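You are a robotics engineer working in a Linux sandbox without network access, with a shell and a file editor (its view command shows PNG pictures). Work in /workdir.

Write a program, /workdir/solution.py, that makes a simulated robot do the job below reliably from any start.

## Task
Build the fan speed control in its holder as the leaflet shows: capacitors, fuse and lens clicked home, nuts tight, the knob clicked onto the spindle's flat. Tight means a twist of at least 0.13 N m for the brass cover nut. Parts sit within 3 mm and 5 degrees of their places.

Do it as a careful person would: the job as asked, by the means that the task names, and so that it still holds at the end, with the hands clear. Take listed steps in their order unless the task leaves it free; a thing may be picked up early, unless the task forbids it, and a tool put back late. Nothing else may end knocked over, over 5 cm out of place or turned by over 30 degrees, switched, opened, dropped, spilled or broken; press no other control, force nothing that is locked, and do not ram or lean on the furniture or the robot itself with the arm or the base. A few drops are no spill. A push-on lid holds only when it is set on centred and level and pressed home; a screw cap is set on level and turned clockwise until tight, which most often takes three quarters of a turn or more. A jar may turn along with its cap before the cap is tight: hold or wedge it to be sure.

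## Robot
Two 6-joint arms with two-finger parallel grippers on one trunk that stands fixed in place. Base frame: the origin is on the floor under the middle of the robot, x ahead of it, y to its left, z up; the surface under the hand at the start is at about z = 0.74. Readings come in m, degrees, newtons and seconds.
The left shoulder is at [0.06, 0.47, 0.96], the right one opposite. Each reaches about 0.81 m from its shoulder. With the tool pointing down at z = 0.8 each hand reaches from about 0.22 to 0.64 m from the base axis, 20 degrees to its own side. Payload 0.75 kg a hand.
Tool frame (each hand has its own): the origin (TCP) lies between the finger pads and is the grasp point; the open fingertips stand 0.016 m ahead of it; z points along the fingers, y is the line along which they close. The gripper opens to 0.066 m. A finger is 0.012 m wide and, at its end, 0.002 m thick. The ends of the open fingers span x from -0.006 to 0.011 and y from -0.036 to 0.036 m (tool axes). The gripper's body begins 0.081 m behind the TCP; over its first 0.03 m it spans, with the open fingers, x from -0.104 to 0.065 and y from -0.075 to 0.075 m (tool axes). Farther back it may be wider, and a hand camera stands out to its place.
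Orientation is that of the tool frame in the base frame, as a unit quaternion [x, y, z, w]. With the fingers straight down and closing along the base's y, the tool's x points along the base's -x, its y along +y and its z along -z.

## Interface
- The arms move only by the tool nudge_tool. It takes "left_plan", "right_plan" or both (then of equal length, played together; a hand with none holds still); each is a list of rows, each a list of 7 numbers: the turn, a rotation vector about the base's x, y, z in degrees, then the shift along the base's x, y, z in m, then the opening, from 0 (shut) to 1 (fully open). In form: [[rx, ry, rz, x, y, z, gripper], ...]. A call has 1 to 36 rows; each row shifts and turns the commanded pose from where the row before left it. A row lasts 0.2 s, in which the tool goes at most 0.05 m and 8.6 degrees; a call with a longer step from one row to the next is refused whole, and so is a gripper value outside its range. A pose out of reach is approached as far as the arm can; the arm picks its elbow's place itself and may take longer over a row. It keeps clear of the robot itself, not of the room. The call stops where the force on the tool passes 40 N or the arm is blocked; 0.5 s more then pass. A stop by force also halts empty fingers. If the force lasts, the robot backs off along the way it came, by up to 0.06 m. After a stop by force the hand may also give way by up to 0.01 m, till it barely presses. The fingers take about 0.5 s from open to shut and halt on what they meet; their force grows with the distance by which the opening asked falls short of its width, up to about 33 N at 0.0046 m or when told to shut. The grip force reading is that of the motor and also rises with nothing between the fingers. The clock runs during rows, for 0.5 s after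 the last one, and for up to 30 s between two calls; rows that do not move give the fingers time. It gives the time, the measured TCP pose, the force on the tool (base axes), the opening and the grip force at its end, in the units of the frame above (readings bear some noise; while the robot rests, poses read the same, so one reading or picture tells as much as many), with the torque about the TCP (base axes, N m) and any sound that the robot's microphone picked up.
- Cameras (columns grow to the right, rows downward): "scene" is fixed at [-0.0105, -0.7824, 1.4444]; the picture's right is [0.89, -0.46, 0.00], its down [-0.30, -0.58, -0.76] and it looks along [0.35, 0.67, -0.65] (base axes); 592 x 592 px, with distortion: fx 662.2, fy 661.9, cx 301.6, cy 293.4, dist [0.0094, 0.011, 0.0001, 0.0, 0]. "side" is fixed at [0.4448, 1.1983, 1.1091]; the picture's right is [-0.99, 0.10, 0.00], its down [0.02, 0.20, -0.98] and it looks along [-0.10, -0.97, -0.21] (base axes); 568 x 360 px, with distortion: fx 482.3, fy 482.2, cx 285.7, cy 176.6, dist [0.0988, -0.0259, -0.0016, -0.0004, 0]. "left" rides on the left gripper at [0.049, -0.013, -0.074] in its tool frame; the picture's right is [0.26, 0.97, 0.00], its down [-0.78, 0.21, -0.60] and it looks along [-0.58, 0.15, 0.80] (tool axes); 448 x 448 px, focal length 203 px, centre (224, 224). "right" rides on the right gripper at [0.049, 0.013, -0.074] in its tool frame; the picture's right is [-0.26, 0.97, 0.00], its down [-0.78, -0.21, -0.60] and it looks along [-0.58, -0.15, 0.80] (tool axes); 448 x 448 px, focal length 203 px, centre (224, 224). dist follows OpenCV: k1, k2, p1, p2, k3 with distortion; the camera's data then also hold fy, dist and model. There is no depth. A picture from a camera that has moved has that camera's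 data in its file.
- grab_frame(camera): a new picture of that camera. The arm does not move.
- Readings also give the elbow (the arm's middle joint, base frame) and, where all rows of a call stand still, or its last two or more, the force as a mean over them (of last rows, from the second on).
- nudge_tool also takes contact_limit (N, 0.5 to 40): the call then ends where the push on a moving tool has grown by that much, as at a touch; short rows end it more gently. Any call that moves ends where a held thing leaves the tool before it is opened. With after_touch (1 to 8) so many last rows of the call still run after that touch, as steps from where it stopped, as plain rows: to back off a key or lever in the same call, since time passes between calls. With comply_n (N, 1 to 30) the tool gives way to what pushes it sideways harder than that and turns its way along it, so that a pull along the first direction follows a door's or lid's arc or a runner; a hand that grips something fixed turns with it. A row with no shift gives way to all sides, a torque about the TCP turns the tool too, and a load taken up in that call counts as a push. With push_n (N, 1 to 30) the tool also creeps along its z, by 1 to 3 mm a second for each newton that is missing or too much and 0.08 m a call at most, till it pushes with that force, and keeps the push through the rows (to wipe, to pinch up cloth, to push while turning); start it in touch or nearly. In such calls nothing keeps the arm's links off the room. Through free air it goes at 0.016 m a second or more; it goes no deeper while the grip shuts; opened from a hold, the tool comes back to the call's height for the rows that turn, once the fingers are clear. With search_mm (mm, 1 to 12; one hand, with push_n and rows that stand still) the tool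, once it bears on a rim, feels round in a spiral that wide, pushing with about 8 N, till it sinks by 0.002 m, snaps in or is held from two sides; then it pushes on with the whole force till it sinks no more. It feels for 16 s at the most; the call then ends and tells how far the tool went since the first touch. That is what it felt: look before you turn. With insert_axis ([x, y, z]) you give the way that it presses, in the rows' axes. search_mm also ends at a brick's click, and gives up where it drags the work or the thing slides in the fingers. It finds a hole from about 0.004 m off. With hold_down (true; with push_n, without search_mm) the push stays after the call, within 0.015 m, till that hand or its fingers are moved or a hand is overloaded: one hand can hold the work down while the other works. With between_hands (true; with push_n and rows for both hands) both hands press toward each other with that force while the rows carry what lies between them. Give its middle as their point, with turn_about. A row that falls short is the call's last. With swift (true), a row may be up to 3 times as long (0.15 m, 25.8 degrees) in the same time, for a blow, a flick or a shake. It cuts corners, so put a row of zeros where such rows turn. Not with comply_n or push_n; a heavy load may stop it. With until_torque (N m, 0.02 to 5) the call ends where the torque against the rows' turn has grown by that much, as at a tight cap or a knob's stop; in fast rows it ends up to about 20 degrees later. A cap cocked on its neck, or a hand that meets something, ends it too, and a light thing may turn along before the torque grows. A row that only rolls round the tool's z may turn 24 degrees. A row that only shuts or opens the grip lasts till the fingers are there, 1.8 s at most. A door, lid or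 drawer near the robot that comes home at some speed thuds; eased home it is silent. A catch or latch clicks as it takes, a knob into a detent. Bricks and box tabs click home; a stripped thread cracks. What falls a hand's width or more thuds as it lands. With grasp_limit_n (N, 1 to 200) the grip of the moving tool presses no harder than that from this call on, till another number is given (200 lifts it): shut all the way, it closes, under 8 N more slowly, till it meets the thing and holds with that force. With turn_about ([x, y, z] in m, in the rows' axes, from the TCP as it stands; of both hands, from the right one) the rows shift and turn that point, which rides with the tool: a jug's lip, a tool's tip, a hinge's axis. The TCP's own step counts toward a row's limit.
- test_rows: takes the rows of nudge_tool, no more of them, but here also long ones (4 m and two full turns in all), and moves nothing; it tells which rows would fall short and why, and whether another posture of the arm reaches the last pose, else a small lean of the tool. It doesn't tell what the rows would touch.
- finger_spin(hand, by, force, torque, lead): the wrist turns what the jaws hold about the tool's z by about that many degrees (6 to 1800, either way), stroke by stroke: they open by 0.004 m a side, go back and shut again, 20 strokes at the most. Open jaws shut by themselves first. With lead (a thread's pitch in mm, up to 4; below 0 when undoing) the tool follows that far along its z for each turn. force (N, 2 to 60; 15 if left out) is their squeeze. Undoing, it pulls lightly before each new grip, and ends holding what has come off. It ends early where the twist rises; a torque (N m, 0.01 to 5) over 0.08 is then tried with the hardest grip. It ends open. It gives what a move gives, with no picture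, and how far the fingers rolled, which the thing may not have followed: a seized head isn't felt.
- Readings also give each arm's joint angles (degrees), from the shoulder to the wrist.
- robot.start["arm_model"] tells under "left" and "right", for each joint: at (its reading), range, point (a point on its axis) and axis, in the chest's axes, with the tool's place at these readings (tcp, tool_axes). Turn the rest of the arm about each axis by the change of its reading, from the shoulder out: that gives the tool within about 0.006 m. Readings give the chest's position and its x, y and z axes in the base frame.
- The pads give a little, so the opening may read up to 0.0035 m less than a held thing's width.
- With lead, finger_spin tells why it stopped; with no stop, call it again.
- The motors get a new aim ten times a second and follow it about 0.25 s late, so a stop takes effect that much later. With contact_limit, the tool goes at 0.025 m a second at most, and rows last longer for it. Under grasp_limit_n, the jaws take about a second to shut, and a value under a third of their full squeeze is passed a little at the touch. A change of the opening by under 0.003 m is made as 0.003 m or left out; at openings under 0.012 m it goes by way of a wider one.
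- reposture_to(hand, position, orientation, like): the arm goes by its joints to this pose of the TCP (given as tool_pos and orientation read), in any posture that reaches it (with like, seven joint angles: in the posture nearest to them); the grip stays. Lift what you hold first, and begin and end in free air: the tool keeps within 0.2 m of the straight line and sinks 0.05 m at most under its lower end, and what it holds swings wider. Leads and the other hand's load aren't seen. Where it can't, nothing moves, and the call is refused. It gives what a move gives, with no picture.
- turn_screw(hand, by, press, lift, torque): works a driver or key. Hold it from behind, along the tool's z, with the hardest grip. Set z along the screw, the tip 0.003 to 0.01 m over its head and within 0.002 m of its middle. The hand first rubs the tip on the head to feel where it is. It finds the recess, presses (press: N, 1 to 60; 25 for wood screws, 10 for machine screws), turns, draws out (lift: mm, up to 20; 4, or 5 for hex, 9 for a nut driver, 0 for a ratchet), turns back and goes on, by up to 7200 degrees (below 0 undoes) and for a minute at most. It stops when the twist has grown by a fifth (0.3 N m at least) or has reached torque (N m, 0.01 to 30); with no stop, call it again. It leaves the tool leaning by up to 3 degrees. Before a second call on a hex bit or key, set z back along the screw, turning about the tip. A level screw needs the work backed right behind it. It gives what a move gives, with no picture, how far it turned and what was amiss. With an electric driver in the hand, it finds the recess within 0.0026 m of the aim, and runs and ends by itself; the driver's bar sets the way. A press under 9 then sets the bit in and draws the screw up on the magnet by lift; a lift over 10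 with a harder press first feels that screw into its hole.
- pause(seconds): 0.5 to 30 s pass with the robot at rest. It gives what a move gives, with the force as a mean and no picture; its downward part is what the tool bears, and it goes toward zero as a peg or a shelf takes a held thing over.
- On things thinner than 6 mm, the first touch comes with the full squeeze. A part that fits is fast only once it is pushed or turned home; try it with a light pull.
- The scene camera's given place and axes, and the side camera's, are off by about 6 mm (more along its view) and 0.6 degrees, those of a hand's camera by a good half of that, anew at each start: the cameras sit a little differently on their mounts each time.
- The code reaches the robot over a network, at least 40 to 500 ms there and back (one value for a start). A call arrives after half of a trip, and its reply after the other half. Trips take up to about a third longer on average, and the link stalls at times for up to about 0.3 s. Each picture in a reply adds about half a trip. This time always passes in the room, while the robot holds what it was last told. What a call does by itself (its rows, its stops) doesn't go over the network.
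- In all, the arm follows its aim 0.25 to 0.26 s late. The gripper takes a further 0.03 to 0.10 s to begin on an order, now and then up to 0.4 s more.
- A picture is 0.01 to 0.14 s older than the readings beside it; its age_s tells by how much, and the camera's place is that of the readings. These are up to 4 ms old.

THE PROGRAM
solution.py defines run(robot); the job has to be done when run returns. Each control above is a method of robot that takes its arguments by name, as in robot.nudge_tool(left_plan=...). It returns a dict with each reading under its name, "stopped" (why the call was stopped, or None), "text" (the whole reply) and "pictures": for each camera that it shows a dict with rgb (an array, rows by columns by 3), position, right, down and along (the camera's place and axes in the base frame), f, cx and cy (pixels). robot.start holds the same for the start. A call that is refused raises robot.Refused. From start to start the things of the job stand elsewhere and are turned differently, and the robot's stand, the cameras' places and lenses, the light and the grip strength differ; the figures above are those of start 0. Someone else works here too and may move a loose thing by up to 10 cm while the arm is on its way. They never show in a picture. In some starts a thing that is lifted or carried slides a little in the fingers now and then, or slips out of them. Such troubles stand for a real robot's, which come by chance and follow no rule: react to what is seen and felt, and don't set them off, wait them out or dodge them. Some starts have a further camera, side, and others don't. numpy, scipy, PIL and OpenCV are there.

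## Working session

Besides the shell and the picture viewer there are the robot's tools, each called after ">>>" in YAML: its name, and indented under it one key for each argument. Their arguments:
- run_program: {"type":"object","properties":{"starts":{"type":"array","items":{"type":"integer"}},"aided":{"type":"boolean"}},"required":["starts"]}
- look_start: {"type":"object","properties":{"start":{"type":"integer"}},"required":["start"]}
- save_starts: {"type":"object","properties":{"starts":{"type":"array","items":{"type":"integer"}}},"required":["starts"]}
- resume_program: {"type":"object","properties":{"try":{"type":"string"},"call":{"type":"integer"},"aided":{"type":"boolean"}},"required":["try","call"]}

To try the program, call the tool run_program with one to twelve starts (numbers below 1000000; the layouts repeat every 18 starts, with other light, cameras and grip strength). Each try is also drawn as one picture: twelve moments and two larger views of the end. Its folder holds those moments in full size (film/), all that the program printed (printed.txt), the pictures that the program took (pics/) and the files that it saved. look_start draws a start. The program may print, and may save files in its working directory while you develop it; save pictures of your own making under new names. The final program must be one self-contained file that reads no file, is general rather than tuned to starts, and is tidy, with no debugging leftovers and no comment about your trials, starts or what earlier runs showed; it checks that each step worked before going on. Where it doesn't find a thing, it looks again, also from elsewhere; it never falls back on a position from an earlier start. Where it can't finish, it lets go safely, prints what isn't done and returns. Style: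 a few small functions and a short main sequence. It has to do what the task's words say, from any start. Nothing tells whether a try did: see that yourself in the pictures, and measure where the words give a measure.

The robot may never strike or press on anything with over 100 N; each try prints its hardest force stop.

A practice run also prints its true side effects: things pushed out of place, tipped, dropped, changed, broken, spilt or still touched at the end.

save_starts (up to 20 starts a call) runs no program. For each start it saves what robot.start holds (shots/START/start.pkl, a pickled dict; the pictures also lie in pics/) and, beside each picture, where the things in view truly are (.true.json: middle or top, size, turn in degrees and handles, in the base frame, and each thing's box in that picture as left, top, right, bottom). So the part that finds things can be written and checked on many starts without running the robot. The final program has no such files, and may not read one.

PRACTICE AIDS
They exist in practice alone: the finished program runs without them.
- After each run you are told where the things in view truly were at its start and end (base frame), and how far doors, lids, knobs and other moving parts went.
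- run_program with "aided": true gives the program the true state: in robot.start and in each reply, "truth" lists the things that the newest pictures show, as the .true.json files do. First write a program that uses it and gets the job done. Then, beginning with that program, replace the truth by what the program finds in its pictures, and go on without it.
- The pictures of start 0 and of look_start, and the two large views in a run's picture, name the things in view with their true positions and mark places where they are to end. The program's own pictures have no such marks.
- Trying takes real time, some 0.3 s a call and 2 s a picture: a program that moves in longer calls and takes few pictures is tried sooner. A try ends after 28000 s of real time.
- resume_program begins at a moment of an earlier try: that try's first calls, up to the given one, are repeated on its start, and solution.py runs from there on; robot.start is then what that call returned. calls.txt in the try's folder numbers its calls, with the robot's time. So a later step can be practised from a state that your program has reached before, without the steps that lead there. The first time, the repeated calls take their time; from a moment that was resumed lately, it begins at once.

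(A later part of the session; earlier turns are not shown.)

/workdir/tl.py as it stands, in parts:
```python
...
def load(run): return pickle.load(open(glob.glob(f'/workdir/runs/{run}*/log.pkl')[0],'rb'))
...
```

```bash
cd /workdir && w(){ awk -v a=$2 -v b=$3 '$1+0>=a && $1+0<=b' runs/017_start$1/printed.txt | grep -v -E "stroke|assembly|peck|lowered" | cut -c1-130 | sed 's/  */ /g'; }; w 8 1520 2330 | grep -v " load " | cut -c1-110
```

```text
 1526 press 5 0.06 [-0.7 -0.5 7.9]
 1534 placed cover [0.76 0.76 0.21] [-0.9 -0.6 0.32 -0.41 0.01 -0.09] ([0.464, -0.071, 0.783], -90.0, 0)
 1534 off cover 0.99 0.32 0.42
 1534 CK 569 done cover
 1546 inspect near nut 3 0.58 0.73
 1546 off near nut 407.77 -60.59 90.06
 1546 carry near nut right 17.6 h-145 t0 top h150 t0 low False
 1573 approach near nut 0.58 [ 0.49 0.21 0. 0. -0. 0.06]
 1582 gripped 16.5 17.6
 1604 put [-0.7 -1.12 -0.56 -0.15 0.27 -0.64]
 1618 inspect near nut 3 0.6 0.66
 1618 off near nut 92.58 -61.09 89.96
 1618 carry near nut right 17.6 h-31 t30 low h90 t60 top True
 1629 approach near nut 0.51 [-0.15 -0.07 -0.11 -0. -0. -0.16]
 1644 gripped 16.2 17.6
 1678 press 5 5.34 [-3.9 -3.3 8.8]
 1687 placed near nut [0.6 0.6 0.59] [ 0.68 -0.04 4.88 -1.38 0.65 -0.12] ([0.421, -0.062, 0.815], -75.0, 0)
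 1687 off near nut 0.85 4.88 1.53
 1687 CK 625 on near nut
 1687 sweep right 150 h125 t0 low h-20 t0 low
 1697 nut 0.6 4.78 ([0.421, -0.062, 0.815], -75.0, 0)
 1725 turned 32.8 16.2 M [-0.25 0.02 0.08] F [ 9.9 10.3 -2.6]
 1732 nut 0.64 3.47 ([0.421, -0.063, 0.814], 141.0, 0)
 1743 turned 33.0 16.2 M [ 0.05 -0.19 0.08] F [ 3.1 2.4 -4.7]
 1750 nut 0.69 2.79 ([0.42, -0.063, 0.814], -4.0, 0)
 1761 turned 33.3 16.2 M [ 0.03 -0.2 0.05] F [ 2.8 4.9 -0.6]
 1768 nut 0.69 2.45 ([0.42, -0.063, 0.814], -150.0, 0)
 1779 turned 33.2 16.5 M [-0.08 -0.11 0.12] F [ 5.1 6.5 -0.6]
 1787 nut 0.67 2.19 ([0.42, -0.062, 0.813], 64.0, 0)
 1797 turned 32.9 16.5 M [-0.02 -0.15 0.1 ] F [5.4 5.5 0. ]
 1805 nut 0.66 1.9 ([0.42, -0.063, 0.813], -81.0, 0)
 1815 turned 33.1 16.5 M [-0.16 -0.07 0.13] F [8.7 9.6 0. ]
 1823 nut 0.66 1.73 ([0.42, -0.063, 0.813], 134.0, 0)
 1833 turned 33.3 16.2 M [ 0.06 -0.15 0.1 ] F [ 3.1 3.6 -0.2]
 1841 nut 0.66 1.38 ([0.42, -0.063, 0.812], -9.0, 0)
 1852 turned 33.0 16.2 M [ 0.08 -0.23 0.07] F [ 3.5 4.4 -1.9]
 1859 nut 0.67 0.93 ([0.42, -0.063, 0.812], -154.0, 0)
 1870 turned 33.3 16.2 M [-0.3 0.09 0.1 ] F [ 8.7 10.5 -3.1]
 1877 nut 0.66 0.63 ([0.421, -0.062, 0.812], 59.0, 0)
 1888 turned 32.9 16.2 M [-0.11 -0.02 0.1 ] F [6.5 8.4 0.1]
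 1895 nut 0.68 0.0 ([0.421, -0.061, 0.812], -87.0, 0)
 1906 turned 32.9 16.5 M [ 0.13 -0.14 0.08] F [ 2.1 1. -5.2]
 1913 nut 0.65 -0.27 ([0.42, -0.062, 0.811], 127.0, 0)
 1924 turned 33.1 16.5 M [ 0.11 -0.16 0.12] F [3.6 4.5 1. ]
 1932 nut 0.62 -0.8 ([0.42, -0.062, 0.811], -20.0, 0)
 1942 turned 32.7 16.5 M [-0.04 -0.05 0.11] F [ 9.4 9.5 -0.2]
 1950 nut 0.66 -1.1 ([0.42, -0.063, 0.811], -164.0, 0)
 1960 turned 32.9 16.2 M [ 0.06 -0.15 0.08] F [4.2 4.4 0.1]
 1968 nut 0.67 -1.26 ([0.42, -0.062, 0.81], 53.0, 0)
 1978 turned 33.0 16.2 M [-0.26 0.12 0.26] F [ 7.4 8.4 -0.6]
 1986 nut 0.67 -1.53 ([0.421, -0.061, 0.81], -92.0, 0)
 1996 turned 33.2 16.5 M [ 0. -0.02 0.25] F [ 4.2 4.1 -0.4]
 2004 nut 0.66 -1.4 ([0.421, -0.062, 0.81], -112.0, 0)
 2014 turned 33.3 16.5 M [-0.17 0.05 0.33] F [ 7.3 8.8 -3.1]
 2022 nut 0.68 -1.51 ([0.421, -0.062, 0.81], -115.0, 0)
 2032 turned 33.5 16.2 M [-0.21 0.08 0.32] F [ 8.8 7.8 -2.3]
 2040 nut 0.67 -1.49 ([0.421, -0.062, 0.81], -118.0, 0)
 2042 CK 743 done near nut
 2053 inspect far nut 3 0.67 0.71
 2053 off far nut 287.66 -49.11 89.59
 2053 carry far nut right 17.6 h-1 t37 low h-0 t52 top True
 2065 approach far nut 0.56 [ 0.19 -0.7 -0.04 0. -0. 0.35]
 2078 gripped 16.2 17.6
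 2117 press 5 4.67 [-2.2 -0.6 8.7]
 2126 placed far nut [0.54 0.54 0.54] [-0.09 0.45 4.62 -0.73 0.51 0.19] ([0.509, -0.063, 0.815], -165.0, 0)
 2126 off far nut 0.61 4.61 0.89
 2126 CK 778 on far nut
 2126 sweep right 150 h115 t10 low h-30 t10 low
 2131 nut 0.69 3.97 ([0.509, -0.063, 0.815], -165.0, 0)
 2158 turned 33.0 16.2 M [0.2 0.1 0.09] F [-11.3 -13.2 0.5]
 2166 nut 0.7 3.88 ([0.51, -0.061, 0.814], 49.0, 0)
 2176 turned 32.8 16.2 M [-0.09 0.13 0.1 ] F [ -9.2 -10. 0.9]
 2184 nut 0.7 3.26 ([0.51, -0.062, 0.814], -100.0, 0)
 2195 turned 32.6 16.5 M [-0.13 0.33 0.01] F [6.9 6.3 5.7]
 2202 nut 0.69 2.62 ([0.509, -0.062, 0.814], 113.0, 0)
 2213 turned 33.4 16.5 M [ 0.13 -0.1 0.09] F [-11.2 -12.3 0.7]
 2220 nut 0.69 2.4 ([0.51, -0.061, 0.813], -35.0, 0)
 2231 turned 32.9 16.5 M [-0.06 0.16 0.08] F [-6.9 -7.4 1.5]
 2238 nut 0.68 2.05 ([0.51, -0.061, 0.813], 178.0, 0)
 2249 turned 33.5 16.5 M [ 0.02 -0.02 0.08] F [-10.8 -10.9 1.1]
 2257 nut 0.69 1.78 ([0.51, -0.061, 0.813], 33.0, 0)
 2267 turned 33.2 16.2 M [-0.42 0.36 0.11] F [2.9 1.9 4.2]
 2275 nut 0.73 1.59 ([0.51, -0.061, 0.812], -110.0, 0)
 2286 turned 32.7 16.2 M [ 0.16 -0.06 0.1 ] F [-11.9 -12.3 -3.7]
 2293 nut 0.21 1.41 ([0.513, -0.062, 0.819], 108.0, 0)
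 2293 SETBACK the far nut does not show on its stud
 2293 CK 834 setback
 2310 inspect far nut 3 0.61 0.6
 2310 off far nut 4.24 8.99 0.61
 2310 carry far nut right 17.6 h-5 t37 top h-0 t38 top True
 2321 approach far nut 0.68 [ 0.48 -0.16 0.01 0. -0. -0. ]
 2330 gripped 16.2 17.6
2293.2 ('SETBACK', 'the far nut does not show on its stud')
```

```bash
cd /workdir && w(){ awk -v a=$2 -v b=$3 '$1+0>=a && $1+0<=b' runs/017_start$1/printed.txt | grep -v -E "stroke|assembly|peck|lowered|^[0-9.]+ \('SET" | cut -c1-130 | sed 's/  */ /g'; }; w 4 1750 2660 | grep -v " load " | cut -c1-110 | head -80; cat src/models.py | head -60
```

```text
 1760 turned 33.2 16.3 M [ 0.18 -0.07 0.21] F [ 4.3 -4.8 -3.2]
 1768 nut 0.75 -0.34 ([0.421, 0.038, 0.81], 170.0, 0)
 1779 turned 33.0 16.6 M [0.07 0.09 0.28] F [ 3. -4.1 -4.1]
 1787 nut 0.73 0.04 ([0.421, 0.039, 0.81], 148.0, 0)
 1798 turned 33.2 15.0 M [-0.12 0.07 0.29] F [-10.7 9. 0.8]
 1806 nut 0.71 0.26 ([0.422, 0.037, 0.81], 142.0, 0)
 1812 STOPPED stopped in row 16 (left hand): the held thing left the tool; the commanded pose is now the measu
 1812 SETBACK the left arm met with trouble: stopped in row 16 (left hand): the held thing left the tool; the 
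 1812 CK 629 setback
 1827 inspect near nut 3 0.78 0.75
 1827 off near nut 1.52 -0.47 0.18
 1827 CK 637 on near nut
 1827 sweep left 150 h-35 t0 low h180 t0 low
 1835 nut 0.75 -0.43 ([0.421, 0.039, 0.81], 141.0, 0)
 1854 turned 33.1 16.3 M [-0.12 -0.04 0.33] F [ 2.7 -2.1 -4.9]
 1862 nut 0.78 -0.33 ([0.421, 0.038, 0.81], 139.0, 0)
 1872 turned 33.5 16.3 M [-0.05 0.07 0.33] F [ 1.4 -2.1 -2.8]
 1880 nut 0.76 -0.14 ([0.421, 0.038, 0.81], 137.0, 0)
 1891 turned 32.8 16.3 M [0.05 0.03 0.26] F [-4.3 3. -3.3]
 1899 nut 0.76 -0.23 ([0.421, 0.038, 0.81], 136.0, 0)
 1909 STOPPED stopped in row 36 (left hand): the held thing left the tool; the commanded pose is now the measu
 1909 SETBACK the left arm met with trouble: stopped in row 36 (left hand): the held thing left the tool; the 
 1909 CK 662 setback
 1924 inspect near nut 3 0.74 0.75
 1924 off near nut 1.89 -0.57 0.68
 1924 CK 670 on near nut
 1924 sweep left 150 h-35 t0 low h180 t0 low
 1933 nut 0.73 -0.27 ([0.422, 0.038, 0.81], 135.0, 0)
 1952 turned 32.9 16.3 M [0.02 0.09 0.25] F [ 6.6 -8.6 -0.4]
 1960 nut 0.75 -0.27 ([0.421, 0.038, 0.81], 133.0, 0)
 1971 turned 32.7 16.3 M [0.07 0.04 0.27] F [ 5.1 -7.9 0.3]
 1979 nut 0.74 -0.39 ([0.421, 0.038, 0.81], 131.0, 0)
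 1990 turned 33.9 16.0 M [ 0.05 -0.03 0.29] F [-2.5 0. -2.3]
 1998 nut 0.75 -0.37 ([0.421, 0.038, 0.81], 130.0, 0)
 2009 turned 32.6 10.9 M [0.16 0.11 0.14] F [ 0.9 -4.6 -0.1]
 2015 STOPPED stopped in row 18 (left hand): the force on the tool passed its limit at 40 N (the readings are 
 2015 SETBACK the left arm met with trouble: stopped in row 18 (left hand): the force on the tool passed its l
 2015 CK 698 setback
 2029 inspect near nut 3 0.76 0.75
 2029 off near nut 2.13 -0.56 0.88
 2029 CK 705 on near nut
 2029 sweep left 150 h-35 t0 low h180 t0 low
 2037 nut 0.71 -0.58 ([0.422, 0.037, 0.81], 130.0, 0)
 2062 turned 32.9 16.3 M [0.05 0.06 0.16] F [ 7.7 -9.9 -1.7]
 2071 nut 0.72 -0.37 ([0.421, 0.038, 0.81], 128.0, 0)
 2082 turned 32.9 16.3 M [0.16 0.16 0.25] F [ 3.8 -5.8 -3.7]
 2090 nut 0.76 -0.4 ([0.421, 0.039, 0.81], 127.0, 0)
 2101 turned 33.4 16.3 M [0.16 0.01 0.21] F [ 5.8 -7.3 -4.1]
 2109 nut 0.74 -0.27 ([0.421, 0.039, 0.81], 126.0, 0)
 2120 turned 32.9 16.3 M [0.07 0.1 0.31] F [ 4.8 -7. -4.2]
 2128 nut 0.76 -0.12 ([0.421, 0.039, 0.81], 125.0, 0)
 2139 turned 32.8 16.0 M [-0.01 0.07 0.31] F [ 4.4 -5.7 -6.7]
 2147 nut 0.72 0.15 ([0.421, 0.039, 0.81], 123.0, 0)
 2158 turned 32.9 11.2 M [ 0.01 -0.05 0.3 ] F [-3. 6.6 -5.8]
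 2167 nut 0.76 -0.1 ([0.421, 0.039, 0.81], 71.0, 0)
 2178 turned 32.4 16.3 M [-0.04 -0.09 0.14] F [-8.6 9.3 -3.2]
 2186 nut 0.75 0.05 ([0.421, 0.038, 0.81], 70.0, 0)
 2197 turned 32.4 16.3 M [ 0.04 -0.03 0.19] F [-4.6 2.9 -5.8]
 2205 nut 0.75 0.03 ([0.421, 0.038, 0.81], 70.0, 0)
 2216 turned 33.5 16.3 M [ 0.03 -0.04 0.2 ] F [ 0.5 -1.9 -4.8]
 2224 nut 0.75 -0.45 ([0.421, 0.038, 0.81], 70.0, 0)
 2235 turned 32.8 16.3 M [-0.05 -0.05 0.18] F [-0.1 -1.2 -6.2]
 2244 nut 0.75 -0.49 ([0.421, 0.039, 0.81], 70.0, 0)
 2255 turned 33.5 16.3 M [-0.03 -0.06 0.18] F [-4.5 3.5 -6.4]
 2263 nut 0.73 -0.28 ([0.421, 0.039, 0.81], 70.0, 0)
 2274 turned 33.3 16.3 M [-0.06 0.12 0.21] F [-6.2 4.2 -3. ]
 2282 nut 0.77 -0.06 ([0.421, 0.038, 0.81], 70.0, 0)
 2289 STOPPED stopped in row 23 (left hand): the held thing left the tool; the commanded pose is now the measu
 2289 SETBACK the left arm met with trouble: stopped in row 23 (left hand): the held thing left the tool; the 
 2289 CK 786 setback
 2304 inspect near nut 3 0.77 0.74
 2304 off near nut 1.1 -0.39 0.09
 2304 CK 794 on near nut
 2304 sweep left 150 h-35 t0 low h180 t0 low
 2313 nut 0.72 -0.06 ([0.421, 0.039, 0.81], 70.0, 0)
 2338 turned 32.8 16.3 M [-0.16 -0.21 0.12] F [-0.4 -1. -7. ]
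 2346 nut 0.76 -0.15 ([0.421, 0.039, 0.81], 70.0, 0)
 2357 turned 32.9 16.0 M [-0.1 -0.08 0.21] F [ 4.9 -6.9 -5.3]
 2365 nut 0.75 -0.33 ([0.421, 0.039, 0.81], 70.0, 0)
 2376 turned 32.9 16.3 M [-0.19 -0.13 0.16] F [-4. 4.4 -6.1]


# ---------------------------------------------------------------- the hand, the base and the parts

def finger_shape(side, margin=0.):
    m = margin
    blade = [(x, y, 15.5 + m) for x in (8.25 + m, -1.4 - m) for y in (.1 - m, 2.5 + m)]
    blade += [(19 + m, 4.6 - m, -35), (19 + m, 23 + m, -35), (-24.4 - m, 6.3 - m, -50), (-24.4 - m, 25 + m, -50)]
    knuckle = [(x, y, z) for y in (5 - m, 30 + m) for x, z in
               ((18, -34), (28 + m, -46), (29 + m, -55), (22, -81), (-20, -81), (-26 - m, -55), (-23, -50))]
    return Shape([Solid(np.multiply(corners, (1, side, 1)), FINGER) for corners in (blade, knuckle)])


def fingers_at(tool, width, shapes):
    return [(shape, tool @ shift(side * width / 2 * Y)) for shape, side in zip(shapes, (-1, 1))]


def pad(x, y, half_x, half_y, paint):
    return block((x - half_x, x + half_x), (y - half_y, y + half_y), (-.1, .04), paint)


def base_shape():
    solids = [block((-54.8, 54.8), (-84.7, 84.7), (-7, 0), BROWN, 2.5), block((-43.5, 45), (7.1, 81.1), (-.1, .02), BOARD),
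              pad(28.5, 42, 8.2, 18.2, BLUE), pad(0, 42, 7.2, 16.2, YELLOW), pad(-28.5, 42, 6.7, 14.2, RED),
              pad(0, 71, 17.5, 7.1, WHITE), rod(6.4, (0, 10), BRASS, (0, -38)), rod(2.25, (0, 7), STEEL, (-18.7, -38), 12)]
    for side in (-1, 1):
        sockets = ((28.5, 42 + 12 * side), (0, 42 + 10 * side), (-28.5, 42 + 8 * side), (11 * side, 71))
        solids += [rod(4.05, (0, 7), BRASS, at, 16) for at in sockets]
        solids += [rod(2.15, (0, 36.5), STEEL, (43.6 * side, 8), 12),
                   lathe([(2.45, 36.5), (2.45, 48.5), (1.5, 50.5)], STEEL, (43.6 * side, 8), 12)]
    return Shape(solids)


def holder_shape():
    solids = [block((-67.5, 67.5), (-97.8, 97.8), (-19, -7), WOOD, 2.5)]
    for side in (-1, 1):
        solids += [block((55.5 * side, 67.5 * side), (-44.7, 44.7), (-7, -2.2), WOOD, 2.5),
                   block((-29.7, 29.7), (85.5 * side, 97.8 * side), (-7, -2.2), WOOD, 2.5)]
    return Shape(solids)


FINGERS = [finger_shape(side) for side in (-1, 1)]
FINGER_MASKS = [finger_shape(side, 1.) for side in (-1, 1)]
BASE, HOLDER = base_shape(), holder_shape()
FIXTURE = Shape(BASE.solids + HOLDER.solids)
TRAY = Shape([block((-75, 75), (-120, 120), (-12, 0), WOOD, 3), block((34, 49), (-13, 112), (0, 8), WOOD, 3),
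              block((20, 63), (-54, -38.5), (0, 8), WOOD, 3), block((34, 46), (-99, -87), (0, 10), BARE, 50)]
             + [rod(2, (0, 10), STEEL, (-43, y), 8) for y in (14, 54, 94)])
LEAFLET, ANY_LEAFLET = (Shape([Solid([(x, y, z) for y in (-half, half) for x, z in ((0, 0), (121, 0), (121, 295))], BACKDROP, 6)])
                        for half in (210, 340))
LEAFLET_FOOT = Shape([block((0, 40), (-210, 210), (0, 2), BACKDROP, 99), block((-14, 40), (-240, 240), (0, 1), TABLE, 99)])
HAND_BODY = Shape([block(x, y, z, FINGER, 50) for x, y, z in (
    ((-106, -58), (-25, 25), (-140, -81)), ((-60, -15), (-25, 25), (-140, -95)), ((-24, 24), (-75, 75), (-102, -81)),
    ((-30, 30), (-42, 42), (-150, -95)), ((20, 66), (-28, 28), (-110, -74)))] + [rod(42, (-235, -140), FINGER, sides=8)])
STAND = Shape([block((-200, 188), (-650, 650), (700, 838), BACKDROP, 500)])
```

```bash
cd /workdir && grep -h SOUND runs/017_start4/printed.txt | tail -8; cat > tmp/n1.py <<'EOF'
import pickle,sys,numpy as np
np.set_printoptions(suppress=True,linewidth=200,precision=2)
for s in sys.argv[1:]:
    L=pickle.load(open(f'runs/017_start{s}/log.pkl','rb'))
    out=[]
    for i,e in enumerate(L):
        if e.get('tag')=='sweep': out.append('\n'+str(e['words'][1:4]))
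    last=None
    # turned reports are not logged: find moves with width 9..18mm, gripping, following a gripping move
    mv=[e for e in L if e['kind']=='move' and e.get('sent')]
    t0=min(e['t'] for e in L if e.get('tag')=='nut')
    row=[]
    for a,b,c in zip(mv,mv[1:],mv[2:]):
        if b['t']>t0 and not b['load'] and .009<b['w']<.018 and c['w']>.02 and a['w']<.018:
            z=b['T'][:3,2]
            row.append('%d:%.2f/%.2f(%d)'%(b['t'],b['M']@z,b['M'][2],np.degrees(np.arccos(-z[2]))))
    print(s,' '.join(row[:44]))
EOF
./py tmp/n1.py 8 12 16 4
```

```text
  356 SOUND ['heard: snap']
  539 SOUND ['heard: snap']
  671 SOUND ['heard: snap']
  871 SOUND ['heard: snap']
8 1724:-0.08/0.08(0) 1742:-0.08/0.08(0) 1760:-0.05/0.05(1) 1779:-0.12/0.12(0) 1797:-0.10/0.10(1) 1815:-0.13/0.13(1) 1833:-0.10/0.10(1) 1851:-0.07/0.07(1) 1869:-0.09/0.10(0) 1887:-0.10/0.10(0) 1905:-0.08/0.08(1) 1924:-0.12/0.12(1) 1942:-0.11/0.11(1) 1960:-0.08/0.08(1) 1978:-0.26/0.26(1) 1996:-0.25/0.25(1) 2014:-0.33/0.33(1) 2032:-0.32/0.32(0) 2158:-0.07/0.09(9) 2176:-0.12/0.10(11) 2194:-0.06/0.01(10) 2212:-0.06/0.09(10) 2230:-0.10/0.08(11) 2248:-0.07/0.08(11) 2267:-0.21/0.11(11) 2285:-0.07/0.10(10)
12 2136:-0.11/0.14(25) 2155:-0.09/0.02(26) 2174:-0.13/0.16(26) 2192:-0.05/0.09(26) 2212:-0.12/0.15(25) 2230:-0.20/0.12(26) 2249:-0.19/0.11(26) 2268:-0.13/0.14(26) 2287:-0.23/0.09(26) 2305:-0.22/0.12(25) 2324:-0.13/0.14(25) 2343:-0.22/0.17(25) 2362:-0.20/0.12(26) 2381:-0.20/0.16(26) 2400:-0.21/0.13(26) 2419:-0.20/0.16(25) 2438:-0.31/0.23(25) 2456:-0.35/0.27(25) 2475:-0.13/0.12(25) 2492:0.06/-0.06(28) 2546:-0.23/0.31(29) 2566:-0.32/0.26(30) 2587:-0.30/0.37(30) 2608:-0.17/0.14(30) 2629:0.06/-0.04(32) 2676:-0.23/0.26(30) 2696:-0.21/0.28(29) 2715:-0.16/0.19(30) 2753:-0.08/0.08(32) 2806:-0.17/0.17(30) 2826:-0.05/0.20(30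) 2846:-0.21/0.26(30) 2865:0.06/-0.06(32) 2910:-0.04/0.14(29) 2930:-0.26/0.21(30) 2953:0.07/-0.06(31) 3002:-0.20/0.24(25) 3020:-0.23/0.26(26) 3039:-0.13/0.18(25) 3057:-0.29/0.30(26) 3076:-0.11/0.15(26) 3094:0.06/-0.06(28) 3136:-0.20/0.31(29) 3155:-0.19/0.29(30)
16 1666:-0.08/0.09(19) 1684:-0.13/0.13(20) 1702:-0.00/0.09(20) 1721:-0.12/0.11(20) 1739:-0.13/0.12(20) 1757:-0.17/0.10(20) 1775:-0.17/0.12(20) 1793:-0.06/0.09(20) 1811:-0.11/0.13(20) 1829:-0.05/0.05(20) 1847:-0.11/0.12(20) 1866:-0.16/0.09(20) 1884:-0.14/0.12(20) 1902:-0.06/0.11(20) 1920:-0.09/0.10(20) 1938:-0.08/0.07(20) 1956:-0.11/0.14(20) 1973:0.06/-0.07(23) 2026:-0.27/0.22(19) 2044:-0.25/0.23(20) 2062:-0.18/0.19(20) 2080:-0.26/0.23(20) 2098:-0.02/0.06(20) 2116:-0.05/0.07(20) 2134:0.03/-0.04(22) 2180:-0.06/0.12(19) 2199:-0.15/0.12(21) 2217:-0.19/0.23(21) 2236:-0.15/0.21(21) 2254:0.06/-0.06(23) 2299:-0.04/-0.03(20) 2317:-0.09/0.12(20) 2336:-0.19/0.22(20) 2354:-0.26/0.30(20) 2372:-0.16/0.18(20) 2388:-0.01/0.02(22) 2437:-0.15/0.17(20) 2455:-0.18/0.19(21) 2473:-0.17/0.18(20) 2491:-0.17/0.19(20) 2508:-0.13/0.15(20) 2527:0.04/-0.02(22) 2567:-0.14/0.19(20) 2586:-0.19/0.27(21)
4 1487:-0.06/0.06(1) 1506:-0.14/0.14(1) 1526:-0.09/0.09(0) 1546:-0.14/0.14(1) 1565:-0.13/0.13(0) 1585:-0.13/0.13(0) 1604:-0.17/0.17(0) 1623:-0.08/0.08(0) 1643:-0.14/0.14(0) 1662:-0.10/0.10(1) 1682:-0.10/0.10(0) 1701:-0.12/0.12(0) 1720:-0.03/0.03(0) 1740:-0.09/0.09(0) 1759:-0.21/0.21(0) 1779:-0.28/0.28(0) 1798:-0.28/0.29(2) 1815:-0.02/0.02(2) 1853:-0.33/0.33(0) 1872:-0.33/0.33(0) 1891:-0.26/0.26(0) 1913:0.09/-0.09(1) 1951:-0.25/0.25(1) 1971:-0.27/0.27(1) 1990:-0.29/0.29(0) 2009:-0.14/0.14(0) 2062:-0.16/0.16(0) 2081:-0.25/0.25(0) 2100:-0.21/0.21(0) 2120:-0.31/0.31(0) 2139:-0.31/0.31(0) 2158:-0.30/0.30(1) 2177:-0.14/0.14(1) 2197:-0.19/0.19(1) 2216:-0.20/0.20(0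) 2235:-0.18/0.18(0) 2254:-0.18/0.18(0) 2273:-0.21/0.21(1) 2292:-0.08/0.08(2) 2338:-0.12/0.12(0) 2357:-0.21/0.21(0) 2376:-0.16/0.16(0) 2395:-0.28/0.28(2) 2452:-0.16/0.16(1)
```

```bash
cd /workdir && cat > tmp/n1.py <<'EOF'
import pickle,sys,numpy as np
np.set_printoptions(suppress=True,linewidth=200,precision=2)
for s in sys.argv[1:]:
    L=pickle.load(open(f'runs/017_start{s}/log.pkl','rb'))
    mv=[e for e in L if e['kind']=='move' and e.get('sent')]
    nuts=[e for e in L if e.get('tag')=='nut']
    t0=nuts[0]['t']
    print('start',s); n=0
    for a0,a,b,c in zip(mv,mv[1:],mv[2:],mv[3:]):
        if b['t']>t0 and not b['load'] and .009<b['w']<.018 and c['w']>.02 and a['w']<.018:
            g=a0 if a0['w']<.018 else a
            foot=[e for e in nuts if e['t']<b['t']][-1]['T'][:3,3]+[0,0,.018]
            Mn=b['M']+np.cross(b['T'][:3,3]-foot,b['F'])
            loc=lambda e:(np.linalg.inv(e['T'])@np.r_[foot,1])[:3]*1e3
            print('%d Mz %.2f Mn %.2f'%(b['t'],b['M'][2],Mn[2]),'F',b['F'],'nut in tool',loc(g),loc(b),'dz %.1f'%((b['T'][2,3]-g['T'][2,3])*1e3),'lag',b['aim']-b['q'])
            n+=1
            if n>int(21 if s!='8' else 26): break
EOF
./py tmp/n1.py 8 16 | sed 's/  */ /g'
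```

```text
start 8
1724 Mz 0.08 Mn 0.14 F [ 9.9 10.3 -2.6] nut in tool [ 3.61 1.16 13.19] [ 3.73 1.01 13. ] dz -0.2 lag [-0.17 -1.53 -1.35 -0.04 1.16 0.38]
1742 Mz 0.08 Mn 0.09 F [ 3.1 2.4 -4.7] nut in tool [ 3.62 -0.2 14.24] [ 3.92 0.59 13.95] dz -0.3 lag [-0.05 -1.97 -0.55 -0.2 0.07 0.69]
1760 Mz 0.05 Mn 0.07 F [ 2.8 4.9 -0.6] nut in tool [ 2.21 0.22 13.44] [ 3.02 0.4 13.65] dz 0.2 lag [ 0. -1.93 -0.51 -0.27 0.2 0.79]
1779 Mz 0.12 Mn 0.15 F [ 5.1 6.5 -0.6] nut in tool [ 2.79 -0.04 12.74] [ 3.41 0.32 12.32] dz -0.5 lag [-0.03 -2.05 -0.42 -0.22 0.08 0.54]
1797 Mz 0.10 Mn 0.12 F [5.4 5.5 0. ] nut in tool [ 1.41 0.14 13.23] [ 2.45 1.01 12.84] dz -0.4 lag [ 0.07 -1.88 -0.73 -0.32 0.33 0.66]
1815 Mz 0.13 Mn 0.18 F [8.7 9.6 0. ] nut in tool [ 3.37 0.85 13.52] [ 4.01 0.31 13.24] dz -0.3 lag [-0.06 -1.74 -0.97 -0.22 0.9 0.67]
1833 Mz 0.10 Mn 0.12 F [ 3.1 3.6 -0.2] nut in tool [ 2.28 -0.25 11.9 ] [ 2.93 0.5 11.74] dz -0.2 lag [ 0.06 -1.94 -0.59 -0.41 0.14 0.78]
1851 Mz 0.07 Mn 0.09 F [ 3.5 4.4 -1.9] nut in tool [ 2.15 -0.31 13.47] [ 2.59 0.57 13.18] dz -0.3 lag [ 0.06 -1.92 -0.65 -0.46 0.17 0.92]
1869 Mz 0.10 Mn 0.16 F [ 8.7 10.5 -3.1] nut in tool [ 3.38 -0.43 14.11] [ 4.17 -0.14 13.97] dz -0.2 lag [-0.04 -2.27 0.05 -0.15 -0.43 0.43]
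1887 Mz 0.10 Mn 0.13 F [6.5 8.4 0.1] nut in tool [ 2.52 -0.36 14.79] [ 3.06 -0.06 14.58] dz -0.2 lag [-0.07 -2.36 0.21 -0.13 -0.62 0.51]
1905 Mz 0.08 Mn 0.09 F [ 2.1 1. -5.2] nut in tool [ 2.14 -0.78 14.31] [ 3.09 0.49 14.29] dz -0.1 lag [ 0.06 -2.19 -0.08 -0.27 -0.52 0.62]
1924 Mz 0.12 Mn 0.15 F [3.6 4.5 1. ] nut in tool [ 2.69 0.72 16.1 ] [ 4.31 1.44 15.84] dz -0.3 lag [ 0.13 -2.05 -0.4 -0.33 0.05 0.88]
1942 Mz 0.11 Mn 0.19 F [ 9.4 9.5 -0.2] nut in tool [ 4.7 0.64 13.75] [ 5.55 1.17 13.32] dz -0.5 lag [ 0.09 -1.93 -0.67 -0.46 0.33 0.92]
1960 Mz 0.08 Mn 0.11 F [4.2 4.4 0.1] nut in tool [ 3.98 -0.12 13.37] [ 4.43 0.13 13.12] dz -0.3 lag [-0.08 -2. -0.47 -0.13 0.13 0.57]
1978 Mz 0.26 Mn 0.29 F [ 7.4 8.4 -0.6] nut in tool [ 2.09 -0.53 12.8 ] [ 2.99 -0.27 12.5 ] dz -0.3 lag [-0.03 -2.16 -0.19 -0.16 -0.13 0.94]
1996 Mz 0.25 Mn 0.27 F [ 4.2 4.1 -0.4] nut in tool [ 2.98 -0.29 12.45] [ 3.98 0.54 12.37] dz -0.1 lag [ 0.03 -2.23 -0.02 -0.22 -0.45 1.17]
2014 Mz 0.33 Mn 0.37 F [ 7.3 8.8 -3.1] nut in tool [ 3.07 -0.22 13.32] [ 3.43 0.42 13.28] dz -0.1 lag [-0.01 -2.09 -0.28 -0.31 -0.2 1.22]
2032 Mz 0.32 Mn 0.36 F [ 8.8 7.8 -2.3] nut in tool [ 2.33 -0.28 14.05] [ 3.55 0.47 14.48] dz 0.4 lag [ 0.01 -2.14 -0.08 -0.11 -0.38 1.18]
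2158 Mz 0.09 Mn 0.09 F [-11.3 -13.2 0.5] nut in tool [ 2.03 -0.95 5.98] [ 1.35 -1.07 5.71] dz -0.4 lag [-0.01 -3.73 5.25 0.16 -4.51 1.12]
2176 Mz 0.10 Mn 0.06 F [ -9.2 -10. 0.9] nut in tool [ 5.86 -0.05 14.78] [ 5.56 1.82 14.28] dz -0.5 lag [ 0.11 1.95 -6.12 0.22 3.45 0.27]
2194 Mz 0.01 Mn 0.05 F [6.9 6.3 5.7] nut in tool [ 5.68 -0.04 12.58] [ 6.43 1.22 11.63] dz -0.8 lag [ 0.22 0.08 -2.41 0.07 0.83 -0.28]
2212 Mz 0.09 Mn 0.03 F [-11.2 -12.3 0.7] nut in tool [ 5.44 0.09 11.33] [ 5.79 1.26 10.79] dz -0.5 lag [ 0.23 -1.27 0.37 -0.14 -1.31 -0.35]
2230 Mz 0.08 Mn 0.04 F [-6.9 -7.4 1.5] nut in tool [ 6.08 0.14 15.24] [ 6.74 1.66 14.76] dz -0.4 lag [ 0.2 1.2 -4.57 0.12 2.35 -1.1 ]
2248 Mz 0.08 Mn 0.01 F [-10.8 -10.9 1.1] nut in tool [ 6.23 0.13 11.85] [ 6.5 1.41 11.31] dz -0.5 lag [ 0.17 0.4 -2.99 0.06 1.18 -1.04]
2267 Mz 0.11 Mn 0.13 F [2.9 1.9 4.2] nut in tool [ 6.02 0.26 11.6 ] [ 6.44 1.83 11.19] dz -0.3 lag [ 0.07 0.69 -3.59 0.44 1.57 -1.01]
2285 Mz 0.10 Mn 0.06 F [-11.9 -12.3 -3.7] nut in tool [10.73 4.22 30.74] [ 7.31 4.85 29.96] dz -1.4 lag [-0.13 -0.15 -2.06 -0.12 0.34 -1.19]
start 16
1666 Mz 0.09 Mn 0.09 F [ -6.8 -11. 0.3] nut in tool [ 2.78 -0.14 9.61] [3.25 0.5 9.37] dz -0.1 lag [ 0.26 -0.33 -1.47 -0.28 0.24 0.59]
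1684 Mz 0.13 Mn 0.11 F [ -7. -10.7 0.9] nut in tool [ 5.52 -0.48 13.63] [ 6.55 -0.23 13.22] dz -0.0 lag [ 0.31 -1.44 0.77 -0.4 -1.1 0.88]
1702 Mz 0.09 Mn 0.07 F [ -7.8 -10. 4.6] nut in tool [ 3.17 -1.49 11.15] [5.78 0.84 9.91] dz -0.2 lag [ 0.36 -5.21 8.23 0.03 -5.78 2.59]
1721 Mz 0.11 Mn 0.05 F [ -9.8 -14.1 2.7] nut in tool [ 6.34 -0.34 10.61] [ 7.38 1.1 10.29] dz 0.1 lag [ 0.36 0.78 -3.67 -0.29 1.72 0.25]
1739 Mz 0.12 Mn 0.07 F [ -9.6 -14.4 2.5] nut in tool [ 5.51 0.08 11.08] [ 6.55 1.56 10.63] dz -0.1 lag [ 0.35 0.95 -4.05 -0.21 1.98 -0.73]
1757 Mz 0.10 Mn 0.08 F [-2.3 -4.1 2. ] nut in tool [ 5.7 0.6 10.68] [7.49 1.62 9.95] dz -0.1 lag [ 0.35 0.94 -4.07 -0.02 2.2 -0.78]
1775 Mz 0.12 Mn 0.09 F [-4.4 -6.1 3.3] nut in tool [ 6.21 -0.45 11.11] [ 7.39 0.71 10.4 ] dz -0.3 lag [ 0.34 0.46 -3.11 -0.2 1.31 -0.82]
1793 Mz 0.09 Mn 0.04 F [ -9.4 -13.6 1. ] nut in tool [ 5.71 -0.32 9.93] [6.63 1.39 9.32] dz -0.3 lag [ 0.38 -0.06 -2.01 -0.43 0.39 -0.74]
1811 Mz 0.13 Mn 0.07 F [-10. -14.2 2.6] nut in tool [ 6.02 -0.32 10.83] [7.17 0.98 9.99] dz -0.4 lag [ 0.34 0.37 -2.96 -0.2 1.21 -0.77]
1829 Mz 0.05 Mn -0.01 F [ -7.6 -11.7 1.7] nut in tool [ 7.62 0.11 10.59] [8.43 1.13 9.97] dz -0.3 lag [ 0.34 0.85 -3.9 -0.23 1.98 -1.45]
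1847 Mz 0.12 Mn 0.06 F [ -9.5 -14.5 2.8] nut in tool [ 6.12 -0.82 10.93] [ 7.05 1.22 10.02] dz -0.5 lag [ 0.35 0.24 -2.7 -0.22 0.8 -0.77]
1866 Mz 0.09 Mn 0.03 F [ -7.3 -11.1 2.4] nut in tool [ 7.4 0.03 10.55] [8.08 1.07 9.61] dz -0.7 lag [ 0.27 0.88 -4.06 -0. 2.17 -1.27]
1884 Mz 0.12 Mn 0.06 F [ -9.2 -12.5 2.2] nut in tool [ 7. -0.26 10.48] [ 7.67 1.18 10.04] dz -0.2 lag [ 0.35 1.33 -4.82 -0.28 2.46 -1.14]
1902 Mz 0.11 Mn 0.06 F [ -7.8 -12.1 2. ] nut in tool [ 6.99 -0.13 10.76] [ 7.74 1.06 10.39] dz -0.1 lag [ 0.32 1.05 -4.27 -0.2 2.15 -0.88]
1920 Mz 0.10 Mn 0.04 F [ -9.5 -13.2 3. ] nut in tool [ 6.57 -1.29 10. ] [7.21 1.5 9.45] dz -0.3 lag [ 0.34 0.89 -3.95 -0.23 1.43 -1.12]
1938 Mz 0.07 Mn -0.03 F [ -8.1 -12.6 1.9] nut in tool [8.95 0.19 9.75] [10.18 1.11 9.2 ] dz -0.1 lag [ 0.38 0.95 -4.06 -0.24 2.19 -0.99]
1956 Mz 0.14 Mn 0.01 F [ -5. -11.8 2.3] nut in tool [ 6.78 -0.99 11.15] [14.42 1.78 8.62] dz 0.3 lag [ 0.97 1.43 -5.01 -0.09 2.86 -0.96]
1973 Mz -0.07 Mn -0.07 F [ 1.4 1.1 -3.4] nut in tool [ 8.57 -1.63 8.94] [44.1 -2.72 55.93] dz 57.5 lag [ 0.14 -1.71 0.53 -0.24 -0.61 0.25]
2026 Mz 0.22 Mn 0.28 F [ -7.5 -10.4 0.7] nut in tool [ 4.69 1.03 13.07] [ 0.47 -0.87 14.63] dz 0.1 lag [-0.22 1.14 -4.39 -0.3 2.45 0.21]
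2044 Mz 0.23 Mn 0.19 F [ -7.6 -12.4 1.4] nut in tool [ 3.11 -1. 11.67] [ 6.29 0.8 10.21] dz -0.3 lag [ 0.56 0.2 -2.58 -0.27 1.03 0.19]
2062 Mz 0.19 Mn 0.14 F [ -7.5 -12.9 1.2] nut in tool [ 5.12 -0.43 10.68] [ 7.42 0.74 10.23] dz 0.4 lag [ 0.43 0.07 -2.21 -0.25 0.77 -0.19]
2080 Mz 0.23 Mn 0.18 F [ -6.7 -10.9 1. ] nut in tool [ 4.97 -0.42 10.13] [7.73 1.47 9.42] dz 0.3 lag [ 0.5 1.27 -4.66 -0.12 2.5 -1.06]
```

```bash
cd /workdir && cat > tmp/n2.py <<'EOF'
import pickle,sys,numpy as np
np.set_printoptions(suppress=True,linewidth=200,precision=2)
L=pickle.load(open(f'runs/{sys.argv[1]}/log.pkl','rb'))
a,b=map(float,sys.argv[2:4])
for e in L:
    if a<=e['t']<=b:
        if e['kind']=='move': print('%.1f'%e['t'],e['h'][0],'p',(e['T'][:3,3]*1e3).round(1),'w %.1f'%(e['w']*1e3),'q',e['q'].round(1),'lag',e['aim']-e['q'],'F',e['F'])
        else: print(e['tag'])
EOF
./py tmp/n2.py 017_start8 2238 2294 | sed 's/  */ /g'; cat src/kin.py
```

```text
2238.4 r p [510.1 -62.9 830. ] w 28.4 q [ 38.8 65.9 24.3 12.3 86.2 -74. ] lag [-0.21 -2.32 2.37 -0.2 -1.77 -1.19] F [-10.1 -8. 0. ]
nut
2240.0 r p [509.1 -63. 830.1] w 16.5 q [ 38.8 66.4 23.2 12.4 87.1 -74. ] lag [-0.24 -1.3 0.21 -0.22 -1.23 -1.2 ] F [-11.6 -8.6 1.9]
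2247.7 r p [513.3 -70.2 829.7] w 16.5 q [44.8 60.1 35.9 -8.3 78.3 76.1] lag [ -6.2 5. -12.44 20.46 7.6 -151.31] F [-8.6 -8.5 0.6]
2248.9 r p [513.2 -70.3 829.7] w 16.5 q [44.9 61.1 33.8 -8.6 80. 79.6] lag [ 0.17 0.4 -2.99 0.06 1.18 -1.04] F [-10.8 -10.9 1.1]
2250.2 r p [513.1 -69.8 824.6] w 28.4 q [44.9 61.3 34.5 -8.6 79.1 79.9] lag [ 0.14 -0.43 -2.22 0.07 1.63 -0.8 ] F [ 1.5 2.5 -0.2]
2256.6 r p [509.7 -62.7 829.5] w 28.4 q [ 38.8 67. 22.1 12.2 87.6 -73.6] lag [-0.29 -3.5 4.7 -0.12 -3.3 -1.57] F [-9.8 -7.5 0.1]
nut
2258.2 r p [509.6 -62.7 829.6] w 16.5 q [ 38.8 67.5 21. 12.3 88.4 -73.8] lag [-0.27 -1.33 0.26 -0.18 -1.02 -1.16] F [-4.5 -4.3 2.3]
2266.0 r p [513.2 -70.3 829.2] w 16.2 q [44.7 59.7 36.7 -8.2 77.6 75.9] lag [ -6.18 6.52 -15.46 20.33 9.71 -150.88] F [-10.7 -11.4 1.6]
2267.1 r p [513.2 -70.3 829.3] w 16.2 q [45. 60.7 34.7 -8.8 79.3 79.5] lag [ 0.07 0.69 -3.59 0.44 1.57 -1.01] F [2.9 1.9 4.2]
2268.5 r p [513.8 -67.6 829. ] w 28.1 q [44.9 60.8 34.7 -8.4 78.6 79.6] lag [ 0.07 -0.31 -1.51 -0.23 1.36 -0.6 ] F [3.6 3.3 1.6]
2274.8 r p [509.5 -62. 825.4] w 28.1 q [ 38.9 67.8 21.2 12.2 87.9 -73.6] lag [-0.35 -4.06 5.09 -0.12 -3.29 -1.56] F [4.9 4.6 0.9]
nut
2276.4 r p [512.6 -60.1 849.1] w 16.2 q [ 38.9 66.9 18.6 12.1 89.8 -73.6] lag [-0.34 0.16 1.77 -0.02 -2.24 -1.33] F [-20.7 -16.7 2.2]
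2284.4 r p [510.1 -71.3 846.9] w 16.2 q [45. 61.8 29.2 -8.3 85.4 74.6] lag [ -6.42 5.28 -8.82 20.45 2.15 -149.48] F [-11.9 -12.1 -3.7]
2285.5 r p [510.2 -70.7 847.7] w 16.2 q [45.2 62.7 27.2 -8.8 86.8 78.5] lag [-0.13 -0.15 -2.06 -0.12 0.34 -1.19] F [-11.9 -12.3 -3.7]
2286.9 r p [511.6 -68.9 853.6] w 28.1 q [45.2 63.4 24.7 -8.8 88.1 78.5] lag [-0.07 -0.98 0.94 -0.11 -1.01 -0.5 ] F [ -9.3 -10.1 0.4]
2293.2 r p [511. -61.6 842.1] w 28.1 q [ 38.9 67.1 19.4 12.2 89.6 -73.7] lag [-0.3 -3.02 6.24 -0.11 -4.71 -1.4 ] F [-8.8 -8.1 3.1]
nut
SETBACK


# ---------------------------------------------------------------- arm kinematics

UPPER_ARM, FOREARM, HAND = np.array([0.0595, 0, 0.3]), 0.3, 0.1997
JOINT_AXES = (Z, Y, Y, Z, Y, Z)
JOINT_LOW = np.array([-170, -100, 22, -165, 12, -168.])
JOINT_HIGH = np.array([170, 69.3, 165, 165, 120, 168.])
JOINT_STOPS = JOINT_LOW - [4, 3, 8, 9, 9, 6], JOINT_HIGH + [4, .5, 9, 9, 5, 6]


def chain(shoulder, q):
    """Frames of the six joints and of the tool at joint angles q (degrees)."""
    links = (shoulder, 0 * Z, UPPER_ARM, FOREARM * Z, 0 * Z, 0 * Z)
    T, frames = np.eye(4), []
    for k in range(6):
        T = T @ shift(links[k]) @ turn(JOINT_AXES[k], q[..., k])
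        frames.append(T)
    return frames + [T @ shift(HAND * Z)]


def jacobian(shoulder, q):
    """Shift and turn of the tool for each radian of each joint."""
    frames = chain(shoulder, q)
    axes = np.array([F[:3, :3] @ a for F, a in zip(frames, JOINT_AXES)])
    levers = frames[6][:3, 3] - np.array([F[:3, 3] for F in frames[:6]])
    return np.c_[np.cross(axes, levers), axes].T


def joints_for(shoulder, T):
    """Joint angles (elbow up, wrist bent down) that give the tool poses T."""
    wrist = T[..., :3, 3] - HAND * T[..., :3, 2] - shoulder
    span, upper = np.linalg.norm(wrist, axis=-1), np.linalg.norm(UPPER_ARM)
    bend = np.arccos(np.clip((span ** 2 - upper ** 2 - FOREARM ** 2) / (2 * upper * FOREARM), -1, 1))
    crank = np.arctan2(UPPER_ARM[0], UPPER_ARM[2])
    lean = np.arccos(wrist[..., 2] / span) - np.arctan2(FOREARM * np.sin(bend), upper + FOREARM * np.cos(bend))
    q0, q1, q2 = np.degrees([np.arctan2(wrist[..., 1], wrist[..., 0]), lean - crank, bend + crank])
    R = inverse(turn(Z, q0) @ turn(Y, q1 + q2)) @ T
    q3, q4, q5 = np.degrees([np.arctan2(R[..., 1, 2], R[..., 0, 2]), np.arccos(np.clip(R[..., 2, 2], -1, 1)),
                             np.arctan2(R[..., 2, 1], -R[..., 2, 0])])
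    return np.stack([q0, q1, q2, q3, q4, q5], -1)


def hand_pose(position, heading=0., tilt=0., flip=0.):
    """Tool pose whose fingers point down, tilted toward the heading; flip 180 puts the camera on top."""
    return shift(position) @ turn(Z, heading) @ turn(Y, 180 - np.asarray(tilt, float)) @ turn(Z, flip)


def gravity_load(shoulder, q):
    """Torque (N m) of the arm's own weight on each joint."""
    frames, load = chain(shoulder, q), np.zeros(np.shape(q))
    for link, centre, mass in ((1, (.02, 0, .2), .8), (2, (0, 0, .17), .75), (5, (-.01, 0, .07), .9)):
        point = (frames[link] @ np.r_[centre, 1])[..., :3]
        for k in range(6 if link == 5 else link + 1):
            moment = np.cross(point - frames[k][..., :3, 3], -9.81 * mass * Z)
            load[..., k] += (moment * (frames[k][..., :3, :3] @ JOINT_AXES[k])).sum(-1)
    return load
```

```bash
cd /workdir && cat > tmp/n3.py <<'EOF'
import pickle,sys,numpy as np,glob
np.set_printoptions(suppress=True,linewidth=200,precision=1)
rows=[]
for f in sorted(glob.glob('runs/017_start*/log.pkl')):
    L=pickle.load(open(f,'rb'))
    mv=[e for e in L if e['kind']=='move' and e.get('sent')]
    for a,b in zip(mv,mv[1:]):
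        if a['h']==b['h'] and abs(a['w']-b['w'])>.004 and b['t']-a['t']<3:
            d=(b['T'][:3,3]-a['T'][:3,3])*1e3
            rows.append((f[5:16],b['t'],a['q'][2],a['q'][1],b['w']<a['w'],d,a['F'],b['F']))
    del L
for r in rows:
    if np.linalg.norm(r[5])>7.5: print(r[0],'%.0f q3 %.0f q2 %.0f'%r[1:4],'shut' if r[4] else 'open',*r[5:])
for lo,hi in((0,25),(25,30),(30,40),(40,60),(60,200)):
  for shut in (1,0):
    d=np.array([r[5] for r in rows if lo<=r[2]<hi and r[4]==shut])
    print(lo,hi,'shut' if shut else 'open',len(d),'rms',np.sqrt((d**2).mean(0)),'mean z %.1f'%d[:,2].mean())
EOF
./py tmp/n3.py | sed 's/  */ /g' | tail -50
```

```text
017_start3/ 376 q3 87 q2 41 open [-137.8 -54.4 -5.9] [ 4.1 7.1 -4.5] [1.2 1.6 2.9]
017_start3/ 476 q3 71 q2 51 shut [-30.8 -5.7 -16.2] [-6.5 -6.6 2.2] [ 7.4 5.2 -3.2]
017_start3/ 687 q3 99 q2 30 open [-5.4 -1.6 12. ] [-0.6 -0.4 -4.3] [ 3.5 6.1 -2.6]
017_start3/ 1032 q3 83 q2 39 shut [ -8.6 -1.5 -27.3] [-2.1 -1. 1.7] [1.8 0.6 2. ]
017_start3/ 1068 q3 93 q2 34 open [-3.2 -2.2 14.5] [-0.2 0. -4.2] [-1.4 -1.3 -3.5]
017_start3/ 1312 q3 83 q2 40 shut [ -3.9 21.8 -25.4] [-8.9 1.4 1.4] [ 2. -2.2 2.8]
017_start3/ 1376 q3 84 q2 37 open [ 41.4 -20.8 16.1] [ 0.9 -0.8 -4.7] [-7.7 -7.5 -0.8]
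017_start3/ 1418 q3 92 q2 36 shut [ 7.9 -11.5 -28.6] [ 2.9 6.9 -3.5] [-0.7 1. 1.6]
017_start4/ 286 q3 78 q2 41 open [ 0.9 -8.6 12.8] [ 4.2 7.5 -2.8] [ 4.5 7.6 -2.6]
017_start4/ 421 q3 103 q2 32 shut [ 23.3 2.9 -24.1] [-0.5 -1.8 2.1] [-6.4 -3.5 2.7]
017_start4/ 486 q3 113 q2 32 shut [ 30.5 1.4 -18.9] [ 5.6 3.4 -4.9] [-4.6 -2.7 3.5]
017_start4/ 879 q3 97 q2 36 open [-45.7 70.3 5.1] [ 6.9 -3.9 -4.4] [ 5.9 -3.3 -3.2]
017_start4/ 1102 q3 71 q2 46 shut [-15.9 -16.1 -28. ] [-4.8 -2.4 2.1] [ 7.8 3.6 -3.4]
017_start4/ 1203 q3 105 q2 29 shut [ 16.4 -13.5 -27.1] [ 4.4 4.5 -2.9] [-4.8 -4.5 1.7]
017_start4/ 1392 q3 109 q2 29 shut [ 25. 5.7 -21.9] [0.4 0.7 3.8] [-3.5 -4.8 3.1]
017_start4/ 1800 q3 51 q2 53 open [10.3 -0.1 0.3] [-10.7 9. 0.8] [ 1.8 -1.5 -2.6]
017_start4/ 1915 q3 51 q2 48 open [-2.8 11.6 1.2] [ 0.1 -0.7 -3.6] [ 6.8 -9.2 -1.7]
017_start4/ 2010 q3 55 q2 51 open [10.3 1.2 1.1] [ 0.9 -4.6 -0.1] [ 3.3 -4.9 -2.8]
017_start4/ 2295 q3 47 q2 50 open [-8. 15. -4.2] [-1.4 0.1 -3.5] [ 6.9 -10.4 -1.1]
017_start4/ 2397 q3 52 q2 52 open [12.2 1.9 0.8] [-3.5 1.7 3.3] [-1.9 1.7 -1.7]
017_start4/ 2639 q3 48 q2 50 open [-9.3 9.9 14.4] [ 0.9 0. -2.9] [ 8.4 -7.4 -1.2]
017_start4/ 2666 q3 88 q2 32 shut [ 26.1 -3.3 -19.7] [0.2 1.1 1.9] [-3.6 6.1 1. ]
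017_start8/ 360 q3 92 q2 34 open [-2.3 1.4 8.7] [-0.1 0.1 -3.4] [-5.8 -4.5 2. ]
017_start8/ 393 q3 98 q2 37 shut [ 14.8 -21.5 -20. ] [-1.6 -2.7 1.5] [0.3 0. 1.6]
017_start8/ 466 q3 72 q2 48 shut [ 26.4 1.8 -21.8] [-1.4 8.3 2.9] [-4.3 8.1 2.8]
017_start8/ 760 q3 88 q2 38 shut [ 13.2 18.8 -30.5] [-0.2 -0.2 2.1] [ 0.6 -1.5 2.1]
017_start8/ 998 q3 89 q2 36 open [ 2.6 4.1 12.8] [ 5. 6.4 -4.5] [ 5.3 6.6 -2.6]
017_start8/ 1112 q3 103 q2 31 shut [-15.2 15.8 -24.5] [-5.1 -2.6 1.8] [ 1.4 -0.2 3.1]
017_start8/ 1143 q3 111 q2 28 open [10.3 78.5 32.1] [-0.6 1.4 -4.2] [-4.9 -4.9 0.4]
017_start8/ 1240 q3 70 q2 44 shut [ -1.2 -10.5 -30.5] [-4.6 -5. 0.8] [1.1 1.2 2.3]
017_start8/ 1292 q3 72 q2 41 open [-20.3 16.4 -11.9] [ 1.6 0. -4.1] [1.9 0.7 2.4]
017_start8/ 1320 q3 108 q2 30 shut [-17.7 -8.3 -23.9] [-5.1 -1. 1.1] [1.2 0.2 2.6]
017_start8/ 1448 q3 68 q2 41 open [-16.8 39.9 50.4] [ 0.4 -0.8 -3.9] [ 3.7 -7. -1. ]
017_start8/ 1534 q3 73 q2 37 open [-58.8 50.5 24.9] [ 0.9 1. -4.2] [ 4.4 7.9 -2.3]
017_start8/ 1575 q3 79 q2 40 shut [ -3.1 3.1 -33.2] [-8.4 -1.4 1.3] [-2.2 0.2 3.2]
017_start8/ 1609 q3 95 q2 32 open [-0.6 -3.4 8.9] [ 0.7 1.6 -4.6] [ 4.3 6.5 -3.3]
017_start8/ 1631 q3 96 q2 35 shut [ 19.7 -9.7 -24.4] [-1.9 -4.7 2.4] [-3.3 -5.2 2.5]
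017_start8/ 2068 q3 146 q2 10 shut [ 27.1 -1.4 -20.7] [0.5 0.7 3. ] [-3.4 -1.7 4.2]
017_start8/ 2276 q3 21 q2 68 shut [ 3.2 1.9 23.8] [4.9 4.6 0.9] [-20.7 -16.7 2.2]
017_start8/ 2323 q3 74 q2 40 shut [ 27.3 -1.6 -22.8] [-5.2 -7.7 1.1] [-6.3 -6.3 1.2]
0 25 shut 12 rms [1.2 0.6 6.9] mean z 2.2
0 25 open 19 rms [6. 6.2 3.1] mean z -0.9
25 30 shut 40 rms [0.6 0.2 0.2] mean z 0.1
25 30 open 25 rms [3.8 3.9 1.9] mean z -0.4
30 40 shut 107 rms [1.2 0.3 0.3] mean z 0.0
30 40 open 92 rms [2.3 2.3 1.3] mean z -0.4
40 60 shut 62 rms [2.7 3.7 1.7] mean z -0.5
40 60 open 76 rms [5.4 5.5 2.9] mean z -0.5
60 200 shut 200 rms [ 8.2 6.6 12.7] mean z -6.1
60 200 open 197 rms [23.6 16.1 12.5] mean z 5.1
```

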